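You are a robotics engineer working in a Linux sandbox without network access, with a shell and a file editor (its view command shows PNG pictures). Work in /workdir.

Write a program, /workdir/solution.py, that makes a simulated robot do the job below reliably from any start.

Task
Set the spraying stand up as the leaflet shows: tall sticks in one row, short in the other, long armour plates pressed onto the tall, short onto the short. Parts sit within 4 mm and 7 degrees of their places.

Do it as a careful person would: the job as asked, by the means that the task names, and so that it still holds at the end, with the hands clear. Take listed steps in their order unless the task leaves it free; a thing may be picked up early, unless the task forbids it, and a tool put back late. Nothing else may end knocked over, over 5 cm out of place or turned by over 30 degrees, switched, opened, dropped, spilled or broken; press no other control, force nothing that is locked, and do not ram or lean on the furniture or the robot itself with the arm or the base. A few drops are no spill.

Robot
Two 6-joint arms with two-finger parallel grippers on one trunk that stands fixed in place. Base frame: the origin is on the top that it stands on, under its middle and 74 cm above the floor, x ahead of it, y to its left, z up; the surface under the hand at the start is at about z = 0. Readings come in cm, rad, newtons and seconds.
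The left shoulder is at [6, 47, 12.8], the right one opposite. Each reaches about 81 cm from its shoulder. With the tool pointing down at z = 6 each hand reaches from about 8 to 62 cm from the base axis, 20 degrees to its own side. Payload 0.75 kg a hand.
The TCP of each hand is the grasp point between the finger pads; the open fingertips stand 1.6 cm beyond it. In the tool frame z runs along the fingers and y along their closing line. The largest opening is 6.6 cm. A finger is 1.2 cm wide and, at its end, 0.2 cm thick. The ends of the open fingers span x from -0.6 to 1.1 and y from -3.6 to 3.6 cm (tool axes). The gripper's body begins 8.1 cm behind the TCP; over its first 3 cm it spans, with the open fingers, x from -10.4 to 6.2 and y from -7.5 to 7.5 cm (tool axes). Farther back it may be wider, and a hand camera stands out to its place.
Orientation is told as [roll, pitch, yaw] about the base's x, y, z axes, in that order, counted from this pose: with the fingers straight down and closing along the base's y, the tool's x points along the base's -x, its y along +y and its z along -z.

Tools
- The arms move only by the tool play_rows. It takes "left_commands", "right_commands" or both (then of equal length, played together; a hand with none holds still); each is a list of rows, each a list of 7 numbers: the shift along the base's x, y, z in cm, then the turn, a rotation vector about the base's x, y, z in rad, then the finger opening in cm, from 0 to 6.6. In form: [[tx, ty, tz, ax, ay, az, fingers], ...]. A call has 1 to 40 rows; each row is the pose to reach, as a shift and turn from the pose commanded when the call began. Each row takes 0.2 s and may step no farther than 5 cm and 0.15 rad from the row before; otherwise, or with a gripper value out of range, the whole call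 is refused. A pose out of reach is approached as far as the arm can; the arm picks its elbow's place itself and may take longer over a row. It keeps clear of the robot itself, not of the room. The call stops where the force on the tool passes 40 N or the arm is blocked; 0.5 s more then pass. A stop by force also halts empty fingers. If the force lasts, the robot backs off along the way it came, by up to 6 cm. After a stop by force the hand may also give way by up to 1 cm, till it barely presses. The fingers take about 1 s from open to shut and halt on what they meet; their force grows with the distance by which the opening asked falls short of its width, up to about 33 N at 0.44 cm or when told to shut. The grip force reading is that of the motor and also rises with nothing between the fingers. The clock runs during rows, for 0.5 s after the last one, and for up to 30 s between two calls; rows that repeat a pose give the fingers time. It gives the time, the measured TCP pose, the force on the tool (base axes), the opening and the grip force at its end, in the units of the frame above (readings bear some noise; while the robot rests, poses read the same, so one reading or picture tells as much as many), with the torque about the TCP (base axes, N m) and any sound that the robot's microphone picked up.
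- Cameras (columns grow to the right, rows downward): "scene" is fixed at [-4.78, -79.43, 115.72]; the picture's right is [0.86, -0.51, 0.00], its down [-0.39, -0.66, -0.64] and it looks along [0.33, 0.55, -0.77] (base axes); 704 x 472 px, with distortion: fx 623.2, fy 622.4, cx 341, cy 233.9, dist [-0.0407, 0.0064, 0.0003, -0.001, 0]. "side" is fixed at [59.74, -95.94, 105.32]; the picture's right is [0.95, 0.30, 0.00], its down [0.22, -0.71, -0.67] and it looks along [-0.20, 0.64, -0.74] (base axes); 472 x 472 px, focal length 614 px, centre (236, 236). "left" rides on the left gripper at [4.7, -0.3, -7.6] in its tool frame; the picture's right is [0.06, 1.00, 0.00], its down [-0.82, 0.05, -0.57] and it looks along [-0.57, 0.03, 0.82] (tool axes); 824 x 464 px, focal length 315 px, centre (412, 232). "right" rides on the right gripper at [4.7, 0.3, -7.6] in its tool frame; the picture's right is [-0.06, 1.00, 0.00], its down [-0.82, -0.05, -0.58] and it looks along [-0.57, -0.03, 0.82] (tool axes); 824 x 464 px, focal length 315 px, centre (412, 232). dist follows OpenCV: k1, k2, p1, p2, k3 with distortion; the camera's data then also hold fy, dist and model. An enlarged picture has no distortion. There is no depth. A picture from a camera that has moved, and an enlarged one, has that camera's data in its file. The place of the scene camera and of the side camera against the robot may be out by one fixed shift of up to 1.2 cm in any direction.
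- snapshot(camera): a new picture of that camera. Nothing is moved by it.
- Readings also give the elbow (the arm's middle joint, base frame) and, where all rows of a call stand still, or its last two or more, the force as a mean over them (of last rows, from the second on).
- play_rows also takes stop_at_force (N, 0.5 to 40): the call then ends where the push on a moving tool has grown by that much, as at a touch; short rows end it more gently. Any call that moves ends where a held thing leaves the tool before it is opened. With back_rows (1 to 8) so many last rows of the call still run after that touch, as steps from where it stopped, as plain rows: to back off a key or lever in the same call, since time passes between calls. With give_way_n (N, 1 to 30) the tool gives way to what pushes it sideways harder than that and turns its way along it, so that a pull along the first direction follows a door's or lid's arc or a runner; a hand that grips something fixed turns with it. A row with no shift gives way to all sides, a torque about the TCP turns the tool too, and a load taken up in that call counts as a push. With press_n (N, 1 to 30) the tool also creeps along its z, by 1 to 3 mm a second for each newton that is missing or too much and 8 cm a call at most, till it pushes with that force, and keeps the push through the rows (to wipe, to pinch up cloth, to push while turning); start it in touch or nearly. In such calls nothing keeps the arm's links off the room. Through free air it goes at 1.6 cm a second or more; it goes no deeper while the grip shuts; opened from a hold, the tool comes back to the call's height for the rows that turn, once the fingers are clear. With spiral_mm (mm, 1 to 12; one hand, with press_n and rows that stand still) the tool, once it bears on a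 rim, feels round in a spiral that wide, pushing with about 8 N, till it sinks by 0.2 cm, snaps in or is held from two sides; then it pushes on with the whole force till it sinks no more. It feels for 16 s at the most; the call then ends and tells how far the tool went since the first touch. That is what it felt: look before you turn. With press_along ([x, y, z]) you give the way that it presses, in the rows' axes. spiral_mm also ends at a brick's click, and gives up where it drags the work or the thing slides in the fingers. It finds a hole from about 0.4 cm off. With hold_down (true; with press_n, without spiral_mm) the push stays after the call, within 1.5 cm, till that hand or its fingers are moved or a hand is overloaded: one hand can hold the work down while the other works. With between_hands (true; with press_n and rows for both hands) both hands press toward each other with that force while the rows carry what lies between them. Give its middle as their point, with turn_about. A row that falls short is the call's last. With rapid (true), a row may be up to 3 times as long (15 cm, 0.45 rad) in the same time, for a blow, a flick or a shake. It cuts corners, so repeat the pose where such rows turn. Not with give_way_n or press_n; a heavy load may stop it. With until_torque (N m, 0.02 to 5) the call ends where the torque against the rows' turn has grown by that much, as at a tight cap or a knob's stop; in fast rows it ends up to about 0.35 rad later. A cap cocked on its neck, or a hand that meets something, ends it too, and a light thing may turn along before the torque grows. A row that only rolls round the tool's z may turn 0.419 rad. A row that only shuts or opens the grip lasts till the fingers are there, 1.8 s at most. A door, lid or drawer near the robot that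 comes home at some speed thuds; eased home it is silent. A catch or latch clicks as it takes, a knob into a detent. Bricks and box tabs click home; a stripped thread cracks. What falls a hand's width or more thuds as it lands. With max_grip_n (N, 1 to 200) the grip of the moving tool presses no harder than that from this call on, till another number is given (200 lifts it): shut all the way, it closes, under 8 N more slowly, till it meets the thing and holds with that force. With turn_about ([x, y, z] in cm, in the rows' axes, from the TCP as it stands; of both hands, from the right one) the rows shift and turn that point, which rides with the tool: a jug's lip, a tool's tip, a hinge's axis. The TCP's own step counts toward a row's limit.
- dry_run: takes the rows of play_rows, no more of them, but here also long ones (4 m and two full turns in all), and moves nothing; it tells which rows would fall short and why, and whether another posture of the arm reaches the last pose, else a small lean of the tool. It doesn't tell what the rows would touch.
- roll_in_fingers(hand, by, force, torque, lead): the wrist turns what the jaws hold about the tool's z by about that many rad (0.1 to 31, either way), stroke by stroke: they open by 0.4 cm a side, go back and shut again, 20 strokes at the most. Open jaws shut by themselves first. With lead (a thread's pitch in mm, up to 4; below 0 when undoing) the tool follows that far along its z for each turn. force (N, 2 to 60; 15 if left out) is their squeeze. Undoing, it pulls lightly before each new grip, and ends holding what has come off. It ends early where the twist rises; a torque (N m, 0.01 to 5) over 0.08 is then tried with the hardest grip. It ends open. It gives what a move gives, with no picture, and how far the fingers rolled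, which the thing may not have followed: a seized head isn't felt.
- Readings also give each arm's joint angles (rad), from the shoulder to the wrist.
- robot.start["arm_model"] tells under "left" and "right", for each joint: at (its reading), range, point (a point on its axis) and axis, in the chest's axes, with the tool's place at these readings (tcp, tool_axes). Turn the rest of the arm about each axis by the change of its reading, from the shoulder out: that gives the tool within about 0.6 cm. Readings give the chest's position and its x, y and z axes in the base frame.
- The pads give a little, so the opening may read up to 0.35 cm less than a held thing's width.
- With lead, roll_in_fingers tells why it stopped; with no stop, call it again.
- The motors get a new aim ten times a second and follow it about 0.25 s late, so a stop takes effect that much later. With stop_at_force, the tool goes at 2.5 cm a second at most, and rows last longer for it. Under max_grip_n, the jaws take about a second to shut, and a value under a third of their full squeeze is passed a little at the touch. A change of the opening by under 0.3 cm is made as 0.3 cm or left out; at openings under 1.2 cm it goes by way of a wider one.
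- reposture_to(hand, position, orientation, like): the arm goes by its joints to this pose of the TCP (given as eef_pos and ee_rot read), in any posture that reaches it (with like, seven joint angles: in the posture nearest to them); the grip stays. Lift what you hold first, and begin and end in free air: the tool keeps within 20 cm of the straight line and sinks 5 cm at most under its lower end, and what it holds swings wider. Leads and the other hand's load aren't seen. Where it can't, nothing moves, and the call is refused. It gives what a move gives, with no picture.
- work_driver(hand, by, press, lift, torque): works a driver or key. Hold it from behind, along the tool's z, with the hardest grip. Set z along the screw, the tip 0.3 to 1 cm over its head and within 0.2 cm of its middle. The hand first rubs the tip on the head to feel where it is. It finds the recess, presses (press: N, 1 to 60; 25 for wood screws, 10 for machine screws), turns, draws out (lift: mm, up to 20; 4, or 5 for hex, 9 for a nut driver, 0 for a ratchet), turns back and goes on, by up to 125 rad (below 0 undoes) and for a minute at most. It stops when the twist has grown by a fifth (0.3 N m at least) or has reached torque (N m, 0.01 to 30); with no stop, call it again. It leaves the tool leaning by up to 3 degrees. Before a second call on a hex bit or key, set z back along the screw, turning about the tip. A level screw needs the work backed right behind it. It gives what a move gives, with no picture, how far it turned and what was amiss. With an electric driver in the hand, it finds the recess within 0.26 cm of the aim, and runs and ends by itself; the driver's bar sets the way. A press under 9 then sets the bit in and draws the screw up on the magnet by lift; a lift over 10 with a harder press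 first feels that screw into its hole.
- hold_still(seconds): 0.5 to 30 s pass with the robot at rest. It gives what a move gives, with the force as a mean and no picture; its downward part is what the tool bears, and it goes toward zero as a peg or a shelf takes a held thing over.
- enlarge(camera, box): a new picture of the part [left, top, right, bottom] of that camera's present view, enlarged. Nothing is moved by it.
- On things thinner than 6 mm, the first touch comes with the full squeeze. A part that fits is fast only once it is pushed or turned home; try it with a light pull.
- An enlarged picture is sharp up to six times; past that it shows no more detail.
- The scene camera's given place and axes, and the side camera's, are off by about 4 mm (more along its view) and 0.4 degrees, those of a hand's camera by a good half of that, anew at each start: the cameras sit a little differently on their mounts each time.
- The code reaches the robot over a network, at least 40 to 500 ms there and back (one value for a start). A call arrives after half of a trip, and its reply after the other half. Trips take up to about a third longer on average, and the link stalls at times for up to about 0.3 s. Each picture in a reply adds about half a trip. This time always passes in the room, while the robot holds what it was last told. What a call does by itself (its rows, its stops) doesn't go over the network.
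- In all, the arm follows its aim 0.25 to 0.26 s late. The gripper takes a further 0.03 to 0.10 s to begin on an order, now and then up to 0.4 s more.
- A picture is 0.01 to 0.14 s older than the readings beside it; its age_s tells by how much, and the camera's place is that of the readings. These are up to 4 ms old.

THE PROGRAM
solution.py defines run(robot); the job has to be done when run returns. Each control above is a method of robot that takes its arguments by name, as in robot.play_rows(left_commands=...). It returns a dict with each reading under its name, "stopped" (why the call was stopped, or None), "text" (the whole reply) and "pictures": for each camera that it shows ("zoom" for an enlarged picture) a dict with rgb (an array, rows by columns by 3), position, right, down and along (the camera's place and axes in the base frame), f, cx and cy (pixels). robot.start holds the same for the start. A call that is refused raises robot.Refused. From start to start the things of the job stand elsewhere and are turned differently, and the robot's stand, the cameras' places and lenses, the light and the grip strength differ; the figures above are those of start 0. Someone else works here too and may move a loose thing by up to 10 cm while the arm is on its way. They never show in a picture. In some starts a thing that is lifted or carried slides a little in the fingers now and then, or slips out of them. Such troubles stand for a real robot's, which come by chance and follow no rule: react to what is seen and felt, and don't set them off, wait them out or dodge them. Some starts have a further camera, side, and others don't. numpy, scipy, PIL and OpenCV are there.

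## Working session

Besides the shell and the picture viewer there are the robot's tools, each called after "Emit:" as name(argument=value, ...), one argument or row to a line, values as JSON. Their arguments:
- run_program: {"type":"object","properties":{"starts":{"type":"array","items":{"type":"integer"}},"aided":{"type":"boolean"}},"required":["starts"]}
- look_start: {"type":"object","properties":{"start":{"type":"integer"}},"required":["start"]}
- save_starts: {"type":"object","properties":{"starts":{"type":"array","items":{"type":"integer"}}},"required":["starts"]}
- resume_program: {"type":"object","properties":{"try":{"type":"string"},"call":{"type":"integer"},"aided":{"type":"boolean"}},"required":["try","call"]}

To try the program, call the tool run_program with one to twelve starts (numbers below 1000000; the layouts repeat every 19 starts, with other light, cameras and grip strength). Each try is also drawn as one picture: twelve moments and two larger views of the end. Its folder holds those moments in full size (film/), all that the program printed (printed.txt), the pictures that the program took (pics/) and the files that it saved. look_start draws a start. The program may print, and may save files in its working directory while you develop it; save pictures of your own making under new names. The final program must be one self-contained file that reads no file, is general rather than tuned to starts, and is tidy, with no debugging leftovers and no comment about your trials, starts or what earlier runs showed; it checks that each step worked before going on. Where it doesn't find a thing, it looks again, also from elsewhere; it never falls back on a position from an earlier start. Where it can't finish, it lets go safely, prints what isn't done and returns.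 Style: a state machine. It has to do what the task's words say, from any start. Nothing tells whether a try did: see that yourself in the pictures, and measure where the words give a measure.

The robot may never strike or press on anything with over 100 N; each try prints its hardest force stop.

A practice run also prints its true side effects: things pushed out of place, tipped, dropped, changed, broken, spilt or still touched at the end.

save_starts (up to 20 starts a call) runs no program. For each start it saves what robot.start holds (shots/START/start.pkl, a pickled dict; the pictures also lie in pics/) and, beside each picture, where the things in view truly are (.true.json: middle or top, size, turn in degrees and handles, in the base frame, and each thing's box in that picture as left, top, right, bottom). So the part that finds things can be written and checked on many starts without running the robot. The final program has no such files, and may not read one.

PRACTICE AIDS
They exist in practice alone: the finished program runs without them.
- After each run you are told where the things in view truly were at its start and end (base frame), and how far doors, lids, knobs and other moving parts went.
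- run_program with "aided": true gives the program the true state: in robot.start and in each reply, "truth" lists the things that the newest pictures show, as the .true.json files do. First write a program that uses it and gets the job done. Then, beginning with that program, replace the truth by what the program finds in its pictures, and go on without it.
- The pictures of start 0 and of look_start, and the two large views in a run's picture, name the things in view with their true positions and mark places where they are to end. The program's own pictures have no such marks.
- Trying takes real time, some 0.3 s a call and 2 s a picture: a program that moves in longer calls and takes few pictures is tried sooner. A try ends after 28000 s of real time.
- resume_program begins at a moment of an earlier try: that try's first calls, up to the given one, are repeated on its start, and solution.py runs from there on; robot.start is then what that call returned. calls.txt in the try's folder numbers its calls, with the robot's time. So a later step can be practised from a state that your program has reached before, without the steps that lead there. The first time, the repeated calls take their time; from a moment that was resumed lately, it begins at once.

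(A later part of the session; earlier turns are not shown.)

```bash
cd /workdir; cat src/10_head.py src/25_arm.py src/80_hold.py
```

```text
"""Sets up the spraying stand: tall sticks, long plates, short sticks, short plates.

The arms are calibrated as they work, from what the hand cameras see of the
mat's grid and the stand's rings. Every part is located, picked, measured in
the fingers, put in its place and then checked in a new picture.
Lengths are in cm, angles in rad; poses are 4 x 4 matrices in the base frame.
"""
import copy
import enum
import itertools
from dataclasses import dataclass, field

import cv2
import numpy as np
from numpy.linalg import inv
from scipy.ndimage import gaussian_filter1d
from scipy.optimize import least_squares
from scipy.spatial.transform import Rotation

DEG = np.pi / 180
PIXEL_CENTRE = 0.5
EX, EY, EZ = np.eye(3)
CORNERS = np.array(list(itertools.product((-1, 1), repeat=3)))
LATTICE = np.mgrid[-1:1:9j, -1:1:5j, -1:1:9j].reshape(3, -1).T

# Sizes of the things on the table.
MAT_HALF = np.array([15.0, 40.0])
MAT_TOP = 0.8
GRID_STEP = 5.0
GRID_MARGIN = 2.0
LABEL = np.array([[x, y, MAT_TOP] for x in (-15.1, -13.2) for y in (21.5, 37.7)])
STAND_HALF = np.array([5.8, 11.3])
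STAND_TOP = 3.2
HOLE_PITCH = 5.4
RING_RADIUS = 0.78
RACK_HALF = np.array([1.8, 10.0, 0.95])
RACK_TOP = 2.7
RACK_HOLES = np.array([[0, y, RACK_HALF[2]] for y in (-7.5, -2.5, 2.5, 7.5)])
LEAFLET_WIDTH, LEAFLET_LENGTH, LEAFLET_SLOPE = 42.5, 28.0, 56 * DEG
HOLES = np.array([[row * HOLE_PITCH / 2, col * HOLE_PITCH / 2, STAND_TOP]
                  for row in (1, -1) for col in (-3, -1, 1, 3)])


class Trouble(Exception):
    """A step did not work; the state machine decides what to do about it."""


# ---------------------------------------------------------------- geometry

def unit(v):
    v = np.asarray(v, float)
    return v / np.maximum(np.linalg.norm(v, axis=-1, keepdims=True), 1e-12)


def rot(vector):
    return Rotation.from_rotvec(vector).as_matrix()


def rotvec(matrix):
    return Rotation.from_matrix(matrix).as_rotvec()


def pose(position=(0, 0, 0), rotation=None):
    T = np.eye(4)
    T[:3, 3] = position
    if rotation is not None:
        T[:3, :3] = rotation
    return T


def flat_pose(x, y, yaw, z=0.0):
    return pose((x, y, z), rot(EZ * yaw))


def apply(T, points):
    return np.asarray(points, float) @ T[:3, :3].T + T[:3, 3]


def shifted(T, shift):
    T = np.array(T)
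    T[..., :3, 3] += shift
    return T


def backed(T, distance):
    """Tool poses drawn back along their fingers."""
    return shifted(T, -distance * T[..., :3, 2])


def nudged(T, step):
    """T shifted by step[:3] and turned by step[3:], both in its own axes."""
    return T @ pose(step[:3], rot(step[3:]))


def offset(A, B):
    """The step that nudges A onto B."""
    D = inv(A) @ B
    return np.r_[D[:3, 3], rotvec(D[:3, :3])]


def is_near(A, B, distance, angle):
    step = offset(A, B)
    return np.linalg.norm(step[:3]) < distance and np.linalg.norm(step[3:]) < angle


def angle_between(a, b):
    return float(np.arccos(np.clip(unit(a) @ unit(b), -1, 1)))


def angle_about(axis, a, b):
    """Signed angle about axis from a to b; a and b may be stacks of vectors."""
    a = a - (a @ axis)[..., None] * axis
    b = b - (b @ axis)[..., None] * axis
    return np.arctan2(np.cross(a, b) @ axis, np.sum(a * b, -1))


def wrap(angle):
    return (angle + np.pi) % (2 * np.pi) - np.pi


def ramp(value, low, high):
    return np.clip((value - low) / (high - low), 0, 1)


def orthonormal(columns):
    u, _, v = np.linalg.svd(np.array(columns, float).T)
    return u @ v


def camera_pose(picture):
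    return pose(picture["position"], orthonormal([picture[key] for key in ("right", "down", "along")]))


def tool_rotation(yaw, lean=0.0):
    """Fingers down, then leant towards the heading yaw; the camera trails behind."""
    return rot(EZ * yaw) @ rot(-EY * lean) @ np.diag([-1.0, 1.0, -1.0])


# -------------------------------------------------------------------- arms

WIDE_OPEN = 6.6
FINGER_TIP = 1.65
# Cross-sections of a finger in tool axes: z, x from, x to, gap behind the pad, thickness.
FINGER = np.array([[FINGER_TIP, -0.35, 0.7, 0.0, 0.2], [0.0, -1.0, 0.95, 0.05, 0.9], [-2.0, -2.0, 1.45, 0.2, 1.8],
                   [-4.6, -3.2, 2.5, 0.4, 2.7], [-5.6, -3.0, 2.4, 0.4, 2.7]])
# Balls that cover the rest of the hand, in tool axes: x, y, z, radius.
HAND_BODY = np.array([[x, y, -8.6, 1.7] for x in (-1.4, 1.4) for y in np.linspace(-6.3, 6.3, 8)]
                     + [[4.8, y, -8.7, 1.9] for y in (-0.7, 0.7)] + [[3.2, 0, -11.0, 2.2]]
                     + [[x, 0, -11.7, 3.0] for x in (-4.5, -7.3, -10.0)]
                     + [[0, y, -12.0, 3.3] for y in (-2, 2)] + [[0, 0, -16.0, 3.5], [0, 0, -20.0, 4.0]])


def finger_corners(opening, side, sections=FINGER):
    return np.array([[x, side * (opening / 2 + y), z]
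                     for z, x0, x1, y0, y1 in sections for x in (x0, x1) for y in (y0, y1)])


def finger_skin():
    """Small balls spread over the surface of the shut finger on the +y side."""
    balls = []
    for z in (FINGER_TIP, 1.0, 0.3, -0.5, -1.3, -2.2, -3.3, -4.6, -6.2):
        x0, x1, y0, y1 = (np.interp(-z, -FINGER[:, 0], FINGER[:, k]) for k in range(1, 5))
        balls += [[x, y, z, 0.2 * ramp(-z, 0, 4)]
                  for x in np.linspace(x0, x1, int((x1 - x0) / 1.3) + 2) for y in (y0, y1)]
    return np.array(balls)


FINGER_SKIN = finger_skin()


def hand_balls(opening):
    finger = FINGER_SKIN + [0, opening / 2, 0, 0]
    return np.vstack([finger, finger * [1, -1, 1, 1], HAND_BODY])


class Arm:
    """One arm: where its hand truly is, and moves that allow for the joints' friction and give."""
    FRICTION = np.array([2.5, 10.5, 7.5, 3.0, 3.0, 2.5]) * 1e-3
    STICKING = np.array([0, 1, 1, 0, 0, 0])
    STIFFNESS = np.array([90, 280, 340, 60, 220, 50]) * 100.0

    def __init__(self, robot, name, calibration):
        self.robot, self.name, self.calibration = robot, name, calibration
        start = robot.start
        self.kin = Kinematics(start["arm_model"][name], np.array(start["chest position"]))
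        self.side = np.sign(self.kin.shoulder[1])
        self.grip = WIDE_OPEN
        self.snaps = self.looks = 0
        self.read(start)
        self.eye = inv(self.kin.forward(self.q)) @ camera_pose(start["pictures"][name])
        self.command = self.q_seen = self.q

    def read(self, reply):
        angles = Rotation.from_euler("xyz", reply[self.name + "_ee_rot"]).as_matrix()
        q = self.kin.inverse(pose(reply[self.name + "_eef_pos"], angles @ tool_rotation(0)))
        joints = np.array(reply[self.name + "_joint angles"])[Kinematics.MOVING]
        self.q = (q + joints) / 2 if np.all(np.abs(q - joints) < 0.02) else joints
        self.opening = reply[self.name + "_opening"]
        self.snaps += "snap" in str(reply.get("heard", ""))

    def read_camera(self, camera):
        """Takes the joints' state from a picture's camera pose, and averages the camera's place on the hand."""
        self.looks += 1
        if self.looks < 6:
            self.eye = nudged(self.eye, offset(self.eye, inv(self.kin.forward(self.q)) @ camera) / (self.looks + 1))
        q = self.kin.inverse(camera @ inv(self.eye))
        self.q = q if np.all(np.abs(q - self.q) < 0.02) else self.q
        self.calibration.forget_play(self.name, self.q - self.q_seen)
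        self.q_seen = self.q

    def _bias(self, q, errors):
        C = Calibration
        return errors[..., C.OFFSET] + errors[..., C.PLAY] + errors[..., C.SAG] * self.kin.gravity_arms(q)

    def tool_at(self, q, errors=None):
        """The true tool pose at these joint readings."""
        errors = self.calibration.errors(self.name) if errors is None else errors
        T = self.kin.forward(q + self._bias(q, errors))
        T[..., :3, 3] += errors[..., Calibration.BASE]
        return T

    def camera_in_tool(self, errors=None):
        errors = self.calibration.errors(self.name) if errors is None else errors
        return nudged(self.eye, errors[Calibration.EYE])

    @property
    def tool(self):
        return self.tool_at(self.q)

    def joints_for(self, T):
        """The joint readings at which the tool truly has the poses T."""
        errors = self.calibration.errors(self.name)
        q = self.kin.inverse(shifted(np.asarray(T), -errors[Calibration.BASE]))
        return q - self._bias(q - errors[Calibration.OFFSET], errors)

    def bones(self, q):
        """The true tool poses, and the places of shoulder, elbow and wrist."""
        errors = self.calibration.errors(self.name)
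        tools, points, _ = self.kin.chain(q + self._bias(q, errors))
        return shifted(tools, errors[Calibration.BASE]), points[..., [1, 2, 4], :] + errors[Calibration.BASE]

    def play(self, commands):
        """Sends joint commands as rows; returns why the call stopped, or None."""
        origin, poses = self.kin.forward(self.command), self.kin.forward(commands)
        rows = np.c_[poses[:, :3, 3] - origin[:3, 3], rotvec(poses[:, :3, :3] @ origin[:3, :3].T),
                     np.full(len(poses), self.grip)]
        reply = self.robot.play_rows(**{self.name + "_commands": rows.tolist()})
        self.read(reply)
        stopped = reply["stopped"] or next((reply[key] for key in reply if "out of reach" in key), None)
        self.command = self.q if stopped else commands[-1]
        return stopped

    def run(self, commands):
        for part in np.array_split(np.array(commands), -(-len(commands) // 22)):
            stopped = self.play(part)
            if stopped:
                raise Trouble(f"the {self.name} arm was stopped: {stopped}")

    def _eased(self, a, b, speed):
        """Joint commands from a to b, gentle at both ends and within the limits of a row."""
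        poses = self.kin.forward(np.linspace(a, b, 21))
        shift = np.linalg.norm(np.diff(poses[:, :3, 3], axis=0), axis=1).max() * 20
        turn = np.linalg.norm(rotvec(poses[1:, :3, :3] @ poses[:-1, :3, :3].swapaxes(1, 2)), axis=1).max() * 20
        count = max(1, int(np.ceil(max(shift / speed, turn / 0.135))))
        pace = np.ones(1) if count == 1 else np.r_[0.5, np.ones(count - 1), 0.5]
        return list(a + (np.cumsum(pace) / pace.sum())[:, None] * (b - a))

    def move(self, waypoints, speed=4.0):
        """Moves through joint waypoints, each command leading its goal by the joint's friction."""
        if not np.all(np.isfinite(waypoints)):
            raise Trouble(f"a pose is out of the {self.name} arm's reach")
        start = q = self.q
        lead, commands = self.command - q, []
        for goal in waypoints:
            command = q + lead
            lead = lead + (np.sign(goal - q) * self.FRICTION - lead) * ramp(np.abs(goal - q), 0.0008, 0.003)
            commands += self._eased(command, goal + lead, speed)
            q = goal
        lead = lead * self.STICKING
        self.run(commands + commands[-1:] + [q + lead])
        lag = np.clip(self.command - self.q, -self.FRICTION, self.FRICTION)
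        self.command = self.q + np.where(np.abs(q - start) > 0.015, lead, lag)

    def glide(self, T, speed=1.5):
        """Moves the tool straight to the pose T."""
        start, way = self.tool, offset(self.tool, T)
        count = int(np.ceil(max(np.linalg.norm(way[:3]) / 1.5, np.linalg.norm(way[3:]) / 0.1, 1)))
        self.move(self.joints_for([nudged(start, way * k / count) for k in range(1, count + 1)]), speed)

    def _levers(self, point):
        """How a point of the tool moves with each joint."""
        tool, pivots, axes = self.kin.chain(self.q)
        return np.cross(axes, apply(tool, point) - pivots).T

    def _sidestep(self, point, target):
        """The change, in the joints that stick least, that brings a point of the tool plumb over target."""
        ease = np.array([1.0, 0.0, 0.0, 1.5, 2.0, 0.0])
        J = self._levers(point)[:2] * ease
        return ease * (J.T @ np.linalg.solve(J @ J.T + 9 * np.eye(2), (target - apply(self.tool, point))[:2]))

    def trim(self, point, target, tolerance=0.1):
        for _ in range(3):
            if np.linalg.norm((target - apply(self.tool, point))[:2]) > tolerance:
                self.move([self.q + self._sidestep(point, target)], speed=1.0)

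    def creep(self, point, target, stride=0.5):
        """Takes a point of the tool up or down to target in short steps that keep it plumb; stops if held up."""
        way, stalls = np.sign(target[2] - apply(self.tool, point)[2]), 0
        while stalls < 2:
            height = apply(self.tool, point)[2]
            left = way * (target[2] - height)
            if left < 0.12:
                break
            step = left / np.ceil(left / stride) + 0.2 * (stalls > 0 and left > 0.45)
            here, there = self.joints_for([self.tool, shifted(self.tool, way * step * EZ)])
            self.move([self.q + there - here + 0.8 * self._sidestep(point, target)], speed=0.6)
            stalls = 0 if way * (apply(self.tool, point)[2] - height) > 0.3 * step else stalls + 1

    def settle(self, T, point, speed=1.0):
        """Glides to the pose T and brings a point of the tool to its place there; returns the miss."""
        target = apply(T, point)
        for _ in range(2):
            self.glide(T, speed)
            if abs(apply(self.tool, point)[2] - target[2]) < 0.12:
                break
        self.trim(point, target)
        if abs(apply(self.tool, point)[2] - target[2]) > 0.22:
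            self.creep(point, target)
        return np.linalg.norm(apply(self.tool, point) - target)

    def push(self, point, height, forces):
        """Presses a point of the tool down on something about so high, by each force in turn, and keeps it plumb."""
        tool, start, levers = self.kin.forward(self.q), apply(self.tool, point), self._levers(point)
        aside, drop = np.zeros(2), min(height - start[2], 0)
        for force in forces:
            give = -levers[2] * force / self.STIFFNESS
            command = (self.kin.inverse(shifted(tool, np.r_[aside, drop]))
                       + give + np.tanh(give / self.FRICTION) * self.FRICTION)
            self.run([(command + self.command) / 2, command, command])
            yield force
            gone = apply(self.tool, point) - start
            aside, drop = aside - 0.5 * gone[:2], gone[2]

    def relax(self):
        self.run(self._eased(self.command, self.q, 1.5))

        self.grip = float(min(opening, WIDE_OPEN))
        self.run([self.command] * 3)


# ------------------------------------------------------- a part in the fingers

class Hold:
    """A part between the fingers; T is its pose in the tool's axes."""
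    PADS = pose((0.15, 0, 0.9))

    def __init__(self, arm, part, width):
        self.arm, self.part, self.kind, self.width = arm, part, part.kind, width
        self.T = inv(arm.tool) @ part.T
        self.T[1, 3] = 0.0
        if isinstance(self.kind, Stick):
            axis = unit(self.T[:3, 2] * [1, 0, 1])
            self.T[:3, :3] = np.c_[np.cross(EY, axis), EY, axis]
            self.pinch = apply(self.T, apply(inv(self.T), self.PADS[:3, 3]) * EZ)
        self.taken = self.T
        self.attempts = 0

    @property
    def lost(self):
        return self.arm.opening < 0.6

    @property
    def square(self):
        """Whether the opening is what the part's width lets expect."""
        return abs(self.arm.opening + 0.12 - self.width) < 0.14

    @property
    def firm(self):
        """Whether the part is held so that it can be mounted."""
        return isinstance(self.kind, Stick) or (abs(self.T[1, 1]) > np.cos(7 * DEG) and self.T[2, 2] < -0.5
                                                and abs(apply(inv(self.T), self.PADS[:3, 3])[0]) < 1.0)

    @property
    def foot(self):
        """The middle of the part's underside, in the tool's axes."""
        return apply(self.T, -self.kind.half * EZ)

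    def balls(self):
        own = np.c_[apply(self.T, self.kind.balls[:, :3]), self.kind.balls[:, 3]]
        return np.vstack([hand_balls(self.width), own])

    def _fit_stick(self, view):
        """A stick slides along itself and swings about the pads: its coloured run tells how far."""
        kind = self.kind
        across, _, along = apply(inv(self.T), self.pinch)
        start, pinch = view.tool @ self.T @ pose(across * EX), along * EZ
        fit = fit_pose(kind, start, [view], start @ pose(pinch), (1e-3, 0.25, 1e-3, 3 * DEG, 1e-3, 1e-3), (0.3, 0.15))
        if not view.shows(apply(fit.T, kind.low * EZ)):
            return fit
        pivot = fit.T @ pose(pinch)
        turns, slides = (grid.ravel() for grid in np.meshgrid(np.arange(-40, 40.1, 1) * DEG, np.arange(-3, 3, 0.1)))
        depths = np.array([-0.4, -0.2, -0.1, 0.1, 0.2, 0.4, 0.8, 1.5])
        front = np.sign(apply(inv(pivot), view.eye)[0]) * 0.4
        probes = np.array([(front, y, z) for y in (-0.45, 0.45) for z in np.r_[kind.low + depths, kind.high - depths]])
        points = apply(pivot, (probes - pinch + slides[:, None, None] * EZ) @ rot(np.outer(turns, EY)).swapaxes(1, 2))
        wrong = np.where(view.shows(points), np.abs(view.colour_at(kind.colour, points) - np.tile(depths > 0, 4)), 0.15)
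        k = np.argmin(wrong.sum(1) + 0.6 * np.abs(slides) + 3 * np.abs(turns))
        frame = pivot @ pose(rotation=rot(EY * turns[k]))
        sigma = (0.2, 0.25, 0.5, 3 * DEG, 10 * DEG, 1e-3)
        return fit_pose(kind, frame @ pose(slides[k] * EZ - pinch), [view], frame, sigma, (0.25, 0.12, 0.12))

    def _fit_plate(self, view):
        pads = view.tool @ self.PADS
        askew = 1.5 * DEG if self.square else 15 * DEG
        sigma = (0.25, 0.1 if self.square else 0.25, 0.25, askew, 8 * DEG, askew)

        def fitted(step):
            start = nudged(pads, np.array(step, float)) @ inv(self.PADS) @ self.taken
            return fit_pose(self.kind, start, [view], pads, sigma, (0.4, 0.2, 0.1))

        fit = fitted([0] * 6)
        if fit.found < 0.9:
            steps = [(x, 0, z, 0, turn * DEG, 0) for x in (-0.7, 0, 0.7) for z in (-0.7, 0, 0.7)
                     for turn in (-25, 0, 25)]
            other = max(map(fitted, steps), key=lambda fit: fit.found * fit.seen)
            if other.found * other.seen > fit.found * fit.seen + 0.15:
                fit, self.taken = other, inv(view.tool) @ other.T
        return fit

    def measure(self, view, world):
        """Fits the part's pose in the fingers anew, and hides it in the view; tells whether it showed."""
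        whole = copy.copy(view)
        whole.masks = dict(view.masks, free=np.pad(~view.blank()[2:-2, 2:-2], 2))
        sight = world.sight(whole, apply(view.tool, self.T[:3, 3]), self.kind.half.max() + 4) or whole
        self.fit = fit = self._fit_stick(sight) if isinstance(self.kind, Stick) else self._fit_plate(sight)
        if fit.found > 0.5:
            self.T = inv(view.tool) @ fit.T
        box = apply(view.tool @ self.T, CORNERS * (self.kind.half + 0.3))
        view.masks["free"] = view.masks["free"] & ~view.silhouette(box)
        return fit.found > 0.5
```

```bash
cd /workdir; cat src/50_things.py
```

```text
# ------------------------------------------------------------------- things

def enter_box(origin, rays, half):
    """How far along each ray a box is entered, inf for a miss; all in the box's axes."""
    rays = np.where(np.abs(rays) < 1e-9, 1e-9, rays)
    a, b = (-half - origin) / rays, (half - origin) / rays
    near, far = np.minimum(a, b).max(-1), np.maximum(a, b).min(-1)
    return np.where((near <= far) & (near > 0), near, np.inf)


class Solids:
    """Boxes, each a pose and half sizes, to keep clear of and to hide things."""
    FAR = 7.0

    def __init__(self, boxes):
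        self.boxes = [(T, np.asarray(half, float)) for T, half in boxes]

    def distance(self, points):
        """From each point to the nearest box, up to FAR; negative inside."""
        flat = points.reshape(-1, 3)
        low, high = flat.min(0) - self.FAR, flat.max(0) + self.FAR
        nearest = np.full(len(flat), self.FAR)
        for T, half in self.boxes:
            extent = np.abs(T[:3, :3]) @ half
            if np.all(T[:3, 3] + extent > low) and np.all(T[:3, 3] - extent < high):
                x, y, z = np.abs(T[:3, :3].T @ (flat - T[:3, 3]).T) - half[:, None]
                outside = np.sqrt(np.maximum(x, 0) ** 2 + np.maximum(y, 0) ** 2 + np.maximum(z, 0) ** 2)
                nearest = np.minimum(nearest, outside + np.minimum(np.maximum(np.maximum(x, y), z), 0))
        return nearest.reshape(points.shape[:-1])

    def hit(self, origin, rays):
        return np.min([enter_box((origin - T[:3, 3]) @ T[:3, :3], rays @ T[:3, :3], half)
                       for T, half in self.boxes], 0)

    def height(self, points):
        """The height of the topmost surface at these places."""
        return 50 - self.hit(points * [1, 1, 0] + 50 * EZ, -EZ)


def grasp(point, yaw, lean, depth):
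    """The tool's pose when a point lies between the pads, so far behind the fingertips."""
    R = tool_rotation(yaw * DEG, lean * DEG)
    return pose(point - R @ (0.15, 0, FINGER_TIP - depth), R)


class Grasps:
    """Ways to hold a part: tool poses in its axes, widths, costs, and which will do for mounting it."""

    def __init__(self, rows):
        self.tools, self.widths, self.costs, self.firm = map(np.array, zip(*rows))


class Stick:
    """A painting stick along its z: peg, coloured body, collar, pointed pin."""
    RADIUS, PEG, COLLAR, PIN = 0.6, 1.6, 0.3, 1.0
    SYMMETRIES = np.array([flat_pose(0, 0, turn * DEG) for turn in range(0, 360, 15)])
    RESTS, SETTLING = [rot(EY * 90 * DEG)], [0]
    STRAY = 0.0

    def __init__(self, name, length, colour):
        self.name, self.colour = name, colour
        self.half = np.array([self.RADIUS, self.RADIUS, length / 2])
        self.low, self.high = self.PEG - length / 2, length / 2 - self.PIN - self.COLLAR
        self.seat = -self.low
        self.hull = np.vstack([circle(z * EZ, self.RADIUS, 8)[0] for z in (self.low, self.high)])
        self.balls = np.array([[0, 0, z, self.RADIUS] for z in np.linspace(0.5 - length / 2, length / 2 - 0.5, 9)])
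        high = [(grasp((self.high - drop) * EZ, 0, lean, 0.95), 2 * self.RADIUS,
                 0.1 * drop + ramp((self.high - drop - self.low) * np.sin(lean * DEG), 3.6, 5.0) + 0.3 * (lean < 10), True)
                for lean in (5, 15, 24, 32, 39, 46, 53) for drop in (1.3, 2.4)]
        by_tips = [(grasp((self.high - 2.4) * EZ, 0, lean, 0.15), 2 * self.RADIUS, 1.5, lean < 70)
                   for lean in (-45, -38, 52, 60, 67, 90)]
        anywhere = [(grasp(z * EZ, 0, lean, 0.15), 2 * self.RADIUS, 3.0, False)
                    for z in np.linspace(self.low + 0.35, self.high - 0.3, 6) for lean in range(40, 141, 10)]
        self.grasps = Grasps(high + by_tips + anywhere)

    @staticmethod
    def end_on(T, eye):
        """Whether too little of the body shows from there."""
        return abs(unit(eye - T[:3, 3]) @ T[:3, 2]) > np.cos(20 * DEG)

    def depth(self, T):
        """How far it reaches down from its middle."""
        return max(abs(T[2, 2]) * self.half[2], 0.7 * abs(T[2, 2]) * self.half[2] + self.RADIUS)

    @staticmethod
    def _along(axis):
        side = unit(np.cross(EZ, axis))
        return np.c_[np.cross(side, axis), side, axis]

    def levelled(self, R):
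        return self._along(unit(R[:, 2] * [1, 1, 0]))

    @staticmethod
    def oddness(T):
        return 0.0

    def core(self, T):
        return apply(T, segment(self.low * EZ, self.high * EZ, 0.5)[0])

    def outline(self, eye):
        """Points on the coloured body's outline as seen from eye, their tangents and outward directions."""
        heading = np.arctan2(eye[1], eye[0])
        grazing = np.arccos(self.RADIUS / max(np.hypot(eye[0], eye[1]), self.RADIUS))
        pieces = []
        for angle in (heading - grazing, heading + grazing):
            outward = rot(EZ * angle) @ EX
            points, tangents = segment(self.low * EZ, self.high * EZ, 0.3)
            pieces.append((points + self.RADIUS * outward, tangents, np.tile(outward, (len(points), 1))))
        for z, end in ((self.low, -1), (self.high, 1)):
            far_side = end < 0 and eye[2] < z
            outward = rot(np.outer(heading + np.pi * far_side + np.linspace(-1, 1, 7), EZ)) @ EX
            pieces.append((z * EZ + self.RADIUS * outward, np.cross(EZ, outward), np.tile(end * EZ, (7, 1))))
        return stacked(pieces)

    def shows_in(self, view, T):
        return view.colour_at(self.colour, self.core(T)).mean() > 0.4

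    def _mismatches(self, view, centres, axes):
        """For each pose: low where the body alone has its colour, the collar is white and the peg is of brass."""
        body = np.linspace(self.low + 0.25, self.high - 0.25, 9)
        probes = np.array([(z, y, 1) for z in body for y in (-0.35, 0.35)]
                          + [(z, y, 0) for z in body for y in (-0.9, 0.9)]
                          + [(z, y, 0) for z in (self.low - 0.5, self.low - 1, self.high + 0.4, self.high + 0.8)
                             for y in (-0.48, 0.48)])
        across = unit(np.cross(axes, centres - view.eye))
        points = centres[:, None] + probes[:, :1] * axes[:, None] + probes[:, 1:2] * across[:, None]
        coloured = view.colour_at(self.colour, points)
        costs = np.where(probes[:, 2] > 0, 1 - 2 * coloured, coloured) * view.shows(points)
        collars = centres + (self.high + self.COLLAR / 2) * axes + self.RADIUS * np.cross(axes, across)
        pegs = centres[:, None] + (self.low - np.c_[[0.5, 0.9, 1.3]]) * axes[:, None]
        ends = 2 * view.colour_at("grey", collars) + view.colour_at("yellow", pegs).sum(1)
        return (costs.sum(1) - ends) / (2 * len(body))

    def mismatch(self, view, T):
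        return self._mismatches(view, T[None, :3, 3], T[None, :3, 2])[0]

    def _lying(self, places, grounds):
        """Middles and axes of sticks laid on the ground at these x, y and headings."""
        pitches = np.arange(-36, 37, 3)[:, None] * DEG
        spans = np.linspace(-1, 1, 15) * (self.half[2] - 0.1)
        z = spans / np.cos(pitches)
        radii = np.select([np.abs(z) > self.half[2], (z > self.low) & (z < self.high)], [-np.inf, self.RADIUS], 0.25)
        headings = rot(np.outer(places[:, 2], EZ)) @ EX
        floors = grounds.height(places[:, None] + spans[:, None] * headings[:, None])
        heights = (floors[:, None] + radii - spans * np.tan(pitches)).max(-1)
        pitch = pitches[(heights + 0.3 * np.abs(pitches.T)).argmin(1)]
        return np.c_[places[:, :2], heights.min(1)], np.cos(pitch) * headings + np.sin(pitch) * EZ

    def guesses(self, view, point, grounds):
        """The two poses, one for each way round, in which a stick that lies near this point fits the view best."""
        random = np.random.default_rng(0)
        places = point * [1, 1, 0] + random.uniform(-1, 1, (3000, 3)) * (self.half[2], self.half[2], np.pi)
        for spread in (0.6, 0.25, 0.1, 0):
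            centres, axes = self._lying(places, grounds)
            order = np.argsort(self._mismatches(view, centres, axes))
            places = np.repeat(places[order[:12]], 40, 0) + random.normal(0, spread, (480, 3)) * (1, 1, 0.25)
            places[::2, 2] += np.pi
        other = order[np.argmax(axes[order] @ axes[order[0]] < 0)]
        return [pose(centres[k], self._along(axes[k])) for k in (order[0], other)]


class Plate:
    """An armour plate: a channel along its x, open towards -z, with a round socket in its middle."""
    WALL, SOCKET = 0.2, 0.66
    ATTITUDES = [rot(axis * angle * DEG) for axis, angle in
                 ((EX, 0), (EX, 90), (EX, -90), (EX, 180), (EY, 90), (EY, -90))]
    SYMMETRIES = np.array([flat_pose(0, 0, turn * DEG) for turn in (0, 180)])
    RESTS, SETTLING = ATTITUDES[:2], [0, -15 * DEG, 15 * DEG]
    STRAY = 0.6
    colour = "grey"

    def __init__(self, name, length, stick):
        self.name, self.stick = name, stick
        self.half = x, y, z = np.array([length / 2, 0.9, 0.65])
        self.seat = stick.seat + stick.high + stick.COLLAR + z
        self.hull = CORNERS * self.half
        self.balls = np.array([[a, b, 0, z] for a in np.linspace(0.5 - x, x - 0.5, 5) for b in (-0.35, 0.35)])
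        leans, depths = np.arange(-180, 180, 7.5), (0.45, 0.3, 0.15, -0.1)
        across = [(grasp(np.zeros(3), 0, lean, depth), 2 * y, 2 * (0.45 - depth), abs(lean) < 50 and depth > 0)
                  for lean in leans for depth in depths]
        endwise = [(grasp(np.zeros(3), 90, lean, depth), length, 2 * (0.45 - depth) + 0.8, False)
                   for lean in leans for depth in depths]
        flatwise = [(pose(rotation=rot(EX * side * DEG)) @ grasp(np.zeros(3), 0, lean, depth), 2 * z, 1.4 - 2 * depth, False)
                    for side in (-90, 90) for lean in leans[np.abs(leans) < 61] for depth in depths[:3:2]]
        self.grasps = Grasps(across + endwise + flatwise)
        t, inner, roof = self.WALL / 2, y - self.WALL, z - self.WALL
        self.pieces = Solids([(pose((0, 0, z - t)), (x, y, t)), (pose((0, y - t, 0)), (x, t, z)),
                              (pose((0, t - y, 0)), (x, t, z))]
                             + [(flat_pose(0, 0, turn * DEG), (0.95 * self.SOCKET, 0.25, z)) for turn in (0, 45, -45)])
        profile = np.array([[0, -y, z], [0, y, z], [0, y, -z], [0, inner, -z], [0, inner, roof],
                            [0, -inner, roof], [0, -inner, -z], [0, -y, -z]])
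        normals = np.cross(EX, unit(np.roll(profile, -1, 0) - profile))
        lines = [(profile[k] - x * EX, profile[k] + x * EX, normals[k] + normals[k - 1], k < 2, k not in (3, 6))
                 for k in (0, 1, 2, 3, 6, 7)]
        lines += [(profile[k] + end, profile[(k + 1) % 8] + end, normals[k] + unit(end), False, k in (0, 1, 7))
                  for k in range(8) for end in (x * EX, -x * EX)]
        pieces = [(*circle(-z * EZ, self.SOCKET, 14)[:2], np.tile(-EZ, (14, 1)), *np.zeros((2, 14), bool))]
        for a, b, outward, *flags in lines:
            points, tangents = segment(a, b, 0.25)
            pieces.append((points, tangents, np.tile(unit(outward), (len(points), 1)), *np.tile(flags, (len(points), 1)).T))
        *self.edges, self.creases, self.outer = stacked(pieces)

    @staticmethod
    def end_on(T, eye):
        return False

    def depth(self, T):
        return np.abs(T[2, :3]) @ self.half

    @staticmethod
    def levelled(R):
        """The nearest attitude in which it lies flat on one of its faces."""
        up = R[:, np.abs(R[2]).argmax()]
        up = up * np.sign(up[2])
        return rot(np.cross(up, EZ) / np.sinc(angle_between(up, EZ) / np.pi)) @ R

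    @staticmethod
    def oddness(T):
        """How seldom a plate lies so."""
        return float(T[2, 2] < 0.99) + float(T[2, 2] < -0.5) + 2.0 * (abs(T[2, 0]) > 0.7)

    def core(self, T):
        """Points on the face that lies uppermost, where the light shows its colour."""
        axis = np.abs(T[2, :3]).argmax()
        points = np.mgrid[-0.8:0.8:5j, -0.6:0.6:3j, -0.6:0.6:3j].reshape(3, -1).T
        points[:, axis] = np.sign(T[2, axis])
        return apply(T, points * self.half)

    def _clear(self, eye):
        """For each edge point, how far beyond it the sight goes on, as a share of its distance."""
        points, _, outward = self.edges
        return self.pieces.hit(eye, points + 0.03 * outward - eye) - 1

    def outline(self, eye):
        """Points on the outline and the outer creases as seen from eye, their tangents and outward directions."""
        beyond = self._clear(eye)
        return [column[np.isinf(beyond) | (self.creases & (beyond > 0))] for column in self.edges]

    def shows_in(self, view, T):
        """Whether the upper face is grey and has edges all round."""
        axis = np.abs(T[2, :3]).argmax()
        corners = np.insert([(-1, -1), (1, -1), (1, 1), (-1, 1)], axis, np.sign(T[2, axis]), axis=1)
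        corners = apply(T, corners * self.half)
        points, tangents = stacked(segment(a, b, 0.25) for a, b in zip(corners, np.roll(corners, 1, 0)))
        plain = view.contrast(points, tangents, round(0.05 * view.scale_at(T[:3, 3])) + 1)[view.shows(points)]
        return view.colour_at(self.colour, self.core(T)).mean() > 0.6 and plain.sum() > 0.75 * len(plain)

    def _wrong_face(self, view, T):
        """Above zero where a smooth face shows in place of the socket, or the other way round."""
        facing = np.sign(apply(inv(T), view.eye)[2])
        along = np.linspace(-1, 1, 21)
        points = apply(T, [[(x, y, facing * self.half[2]) for x in along] for y in np.linspace(-0.55, 0.55, 7)])
        pixels = view.project(points)
        if not view.shows(points).all():
            return 0.0
        light = np.log(sample(view.rgb, pixels).mean(2) / 256 + 12)
        light = light - light.mean(1, keepdims=True) - np.outer(light @ along / (along @ along), along)
        across, (dx, dy) = pixels[-1, 10] - pixels[0, 10], unit(pixels[3, -1] - pixels[3, 0])
        return facing * (ramp(light.std(), 0.03, 0.1) - 0.5) * ramp(abs(across @ (dy, -dx)), 2.5, 6)

    def mismatch(self, view, T):
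        """Low where the edges that should show do so, the plate covers no ground and nothing round it is grey."""
        scale, eye = view.scale_at(T[:3, 3]), apply(inv(T), view.eye)
        step = max(1, int(scale / 10))
        grey, mat, wood, dark, free, bare = (view.masks[name][::step, ::step] / 255
                                             for name in ("grey", "mat", "wood", "dark", "free", "bare"))
        covered = np.isfinite(self.pieces.hit(eye, view.rays(view.pixel_grid(step)) @ T[:3, :3]))
        area = np.sum(np.where(covered, np.maximum(mat, wood) * (1 - dark), grey * bare) * free) * (step / scale) ** 2
        points, tangents = (column[self.outer & (self._clear(eye) > 0)] for column in self.edges[:2])
        points, tangents = apply(T, points), tangents @ T[:3, :3].T
        lengths = np.linalg.norm(view.project(points + 0.25 * tangents) - view.project(points), axis=1) / scale
        edges = np.nansum((0.6 - view.contrast(points, tangents, round(0.02 * scale))) * lengths * view.shows(points))
        return area / 8 + 0.05 * edges + 0.25 * self._wrong_face(view, T)


TALL_STICK, SHORT_STICK = Stick("tall stick", 9.9, "red"), Stick("short stick", 6.9, "yellow")
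LONG_PLATE, SHORT_PLATE = Plate("long plate", 4.4, TALL_STICK), Plate("short plate", 3.0, SHORT_STICK)
# The leaflet's steps: each kind of part, and the holes of the stand that it goes to.
STEPS = {TALL_STICK: range(0, 4), LONG_PLATE: range(0, 4), SHORT_STICK: range(4, 8), SHORT_PLATE: range(4, 8)}


@dataclass(eq=False)
class Part:
    kind: object
    T: np.ndarray
    sights: list = field(default_factory=list)
    failures: float = 0
    failed_grasps: list = field(default_factory=list)
    home: bool = False

    @property
    def centre(self):
        return self.T[:3, 3]

    @property
    def upright(self):
        return self.T[2, 2] > np.cos(45 * DEG)


@dataclass(eq=False)
class Place:
    """A pose in which a part rests or is to rest: on the ground, in a hole, or mounted for good."""
    T: np.ndarray
    in_hole: bool = False
    mount: tuple = None
    part: Part = None


@dataclass
class Fit:
    """A part's fitted pose; seen and found are shares of its outline in the first view."""
    kind: object
    T: np.ndarray
    seen: float
    found: float


def closest_twin(kind, T, other):
    """Of the poses in which the part looks as in T, the one that is turned least from the other."""
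    twins = T @ kind.SYMMETRIES
    return twins[np.einsum("nij,ij->n", twins[:, :3, :3], other[:3, :3]).argmax()]


def fit_pose(kind, start, views, frame, sigma, reaches=(0.5, 0.25, 0.12)):
    """Fits a part's outline to the views; it may leave start by about sigma, told in the axes of frame."""
    R, step, T = frame[:3, :3], np.zeros(6), start
    seen = found = 0.0
    for reach in reaches:
        marks = []
        for view in views:
            local, tangents, outward = kind.outline(apply(inv(T), view.eye))
            use = view.shows(apply(T, local))
            scale = view.scale_at(T[:3, 3])
            hits, normals, pixels = view.trace(apply(T, local[use]), tangents[use] @ T[:3, :3].T,
                                               outward[use] @ T[:3, :3].T, kind.colour,
                                               max(2, round(reach * scale)), kind.STRAY)
            marks.append((view, local[use][hits], normals, pixels, scale, use))
        for narrowing in (0.7, 0.4, 0.3):
            information, pull = np.diag(1 / np.square(sigma)), -step / np.square(sigma)
            for view, local, normals, pixels, scale, use in marks[::-1]:
                points = apply(T, local)
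                misses = np.nan_to_num(np.sum((pixels - view.project(points)) * normals, 1), nan=99)
                G = np.nan_to_num(view.gradient(points, normals))
                A = np.c_[G @ R, np.cross(points - frame[:3, 3] - R @ step[:3], G) @ R]
                weighted = A.T * robust_weights(misses, max(narrowing * reach * scale, 1.5)) / (1 + 0.03 * scale) ** 2
                information, pull = information + weighted @ A, pull + weighted @ misses
                seen, found = use.mean(), np.sum(np.abs(misses) < 1 + 0.035 * scale) / max(use.sum(), 1)
            step = step + np.linalg.solve(information, pull)
            T = nudged(frame, step) @ inv(frame) @ start
    return Fit(kind, T, seen, found)


def guesses_from_blob(view, blob, ground, tilt, kinds):
    """Poses of plates on the ground, tilted so, that would give a blob about this outline: each with its error."""
    directions = circle(np.zeros(3), 1, 16)[0][:, :2]
    extent = (blob @ directions.T).max(0) + 0.5
    middle = (blob.min(0) + blob.max(0)) / 2
    turns = tilt @ rot(np.outer(np.arange(0, 180, 6) * DEG, EZ))
    for kind in kinds:
        for attitude in kind.ATTITUDES:
            rotations = turns @ attitude
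            heights = ground + np.abs(rotations[:, 2]) @ kind.half
            centres = np.array([view.on_level(middle, z) for z in heights])
            upper = kind.hull[kind.hull @ attitude[2] > 0]
            for hull in (kind.hull, upper):
                gaps = extent - (view.project(hull @ rotations.swapaxes(1, 2) + centres[:, None]) @ directions.T).max(1)
                shifts = gaps @ directions / 8
                errors = np.nan_to_num(np.abs(gaps - shifts @ directions.T).mean(1), nan=1e3)
                k = errors.argmin()
                T = pose(view.on_level(middle + shifts[k], heights[k]), rotations[k])
                yield errors[k] / view.scale_at(centres[k]), kind, T


def find_rack(views, mat, kind):
    """The pose of the rack in which these sticks stand, or None."""
    scale = 4
    low, high = mat[:2, 3] - MAT_HALF - 3, mat[:2, 3] + MAT_HALF + 3
    levels = RACK_TOP + np.linspace(0.6, kind.high - kind.low - 0.6, 4)
    votes = np.min([sum(top_view(view, kind.colour, z, low, high, scale) for view in views)
                    / (0.7 + sum(top_view(view, "free", z, low, high, scale) for view in views)) for z in levels], 0)
    votes = cv2.GaussianBlur(votes, (0, 0), 1.5)
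    peaks = np.argwhere((votes > 0.25) & (votes == cv2.dilate(votes, np.ones((21, 21))))) / scale + low
    best = (0.0, None)
    for a, b in itertools.combinations(peaks, 2):
        if abs(np.linalg.norm(b - a) - np.ptp(RACK_HOLES[:, 1])) < 1:
            rack = flat_pose(*(a + b) / 2, np.arctan2(a[0] - b[0], b[1] - a[1]), RACK_TOP - RACK_HALF[2])
            score = sample(votes, (apply(rack, RACK_HOLES)[:, :2] - low)[:, ::-1] * scale).mean()
            best = max(best, (score, rack), key=lambda entry: entry[0])
    return best[1] if best[0] > 0.3 else None


def find_leaflet(views, mat):
    """The pose of the middle of the leaflet's foot, or None."""
    scale = 3
    low, high = mat[:2, 3] + [MAT_HALF[0] - 3, -55], mat[:2, 3] + [MAT_HALF[0] + 25, 55]
    paper, wood, blue, free = (sum(top_view(view, name, 0.3, low, high, scale) for view in views)
                               for name in ("grey", "wood", "mat", "free"))
    contrast = (paper - 3 * wood - 3 * blue).clip(-free, free) / (free + 0.3)
    cells = np.moveaxis(np.mgrid[-36:37, -84:85], 0, -1) / scale
    best = (0.0, None)
    for yaw in np.arange(-15, 15.1, 0.5) * DEG:
        x, y = np.moveaxis(cells @ rot(EZ * yaw)[:2, :2], -1, 0)
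        beyond = np.maximum(-x, np.abs(y) - LEAFLET_WIDTH / 2)
        kernel = np.clip(-beyond * scale, -1, 1) * (np.abs(beyond) < 2) * (x < 6)
        scores = cv2.filter2D(contrast, -1, kernel / np.abs(kernel).sum(), borderType=cv2.BORDER_CONSTANT)
        if scores.max() > best[0]:
            best = scores.max(), flat_pose(*(np.unravel_index(scores.argmax(), scores.shape) + low * scale) / scale, yaw)
    return best[1] if best[0] > 0.3 else None
```

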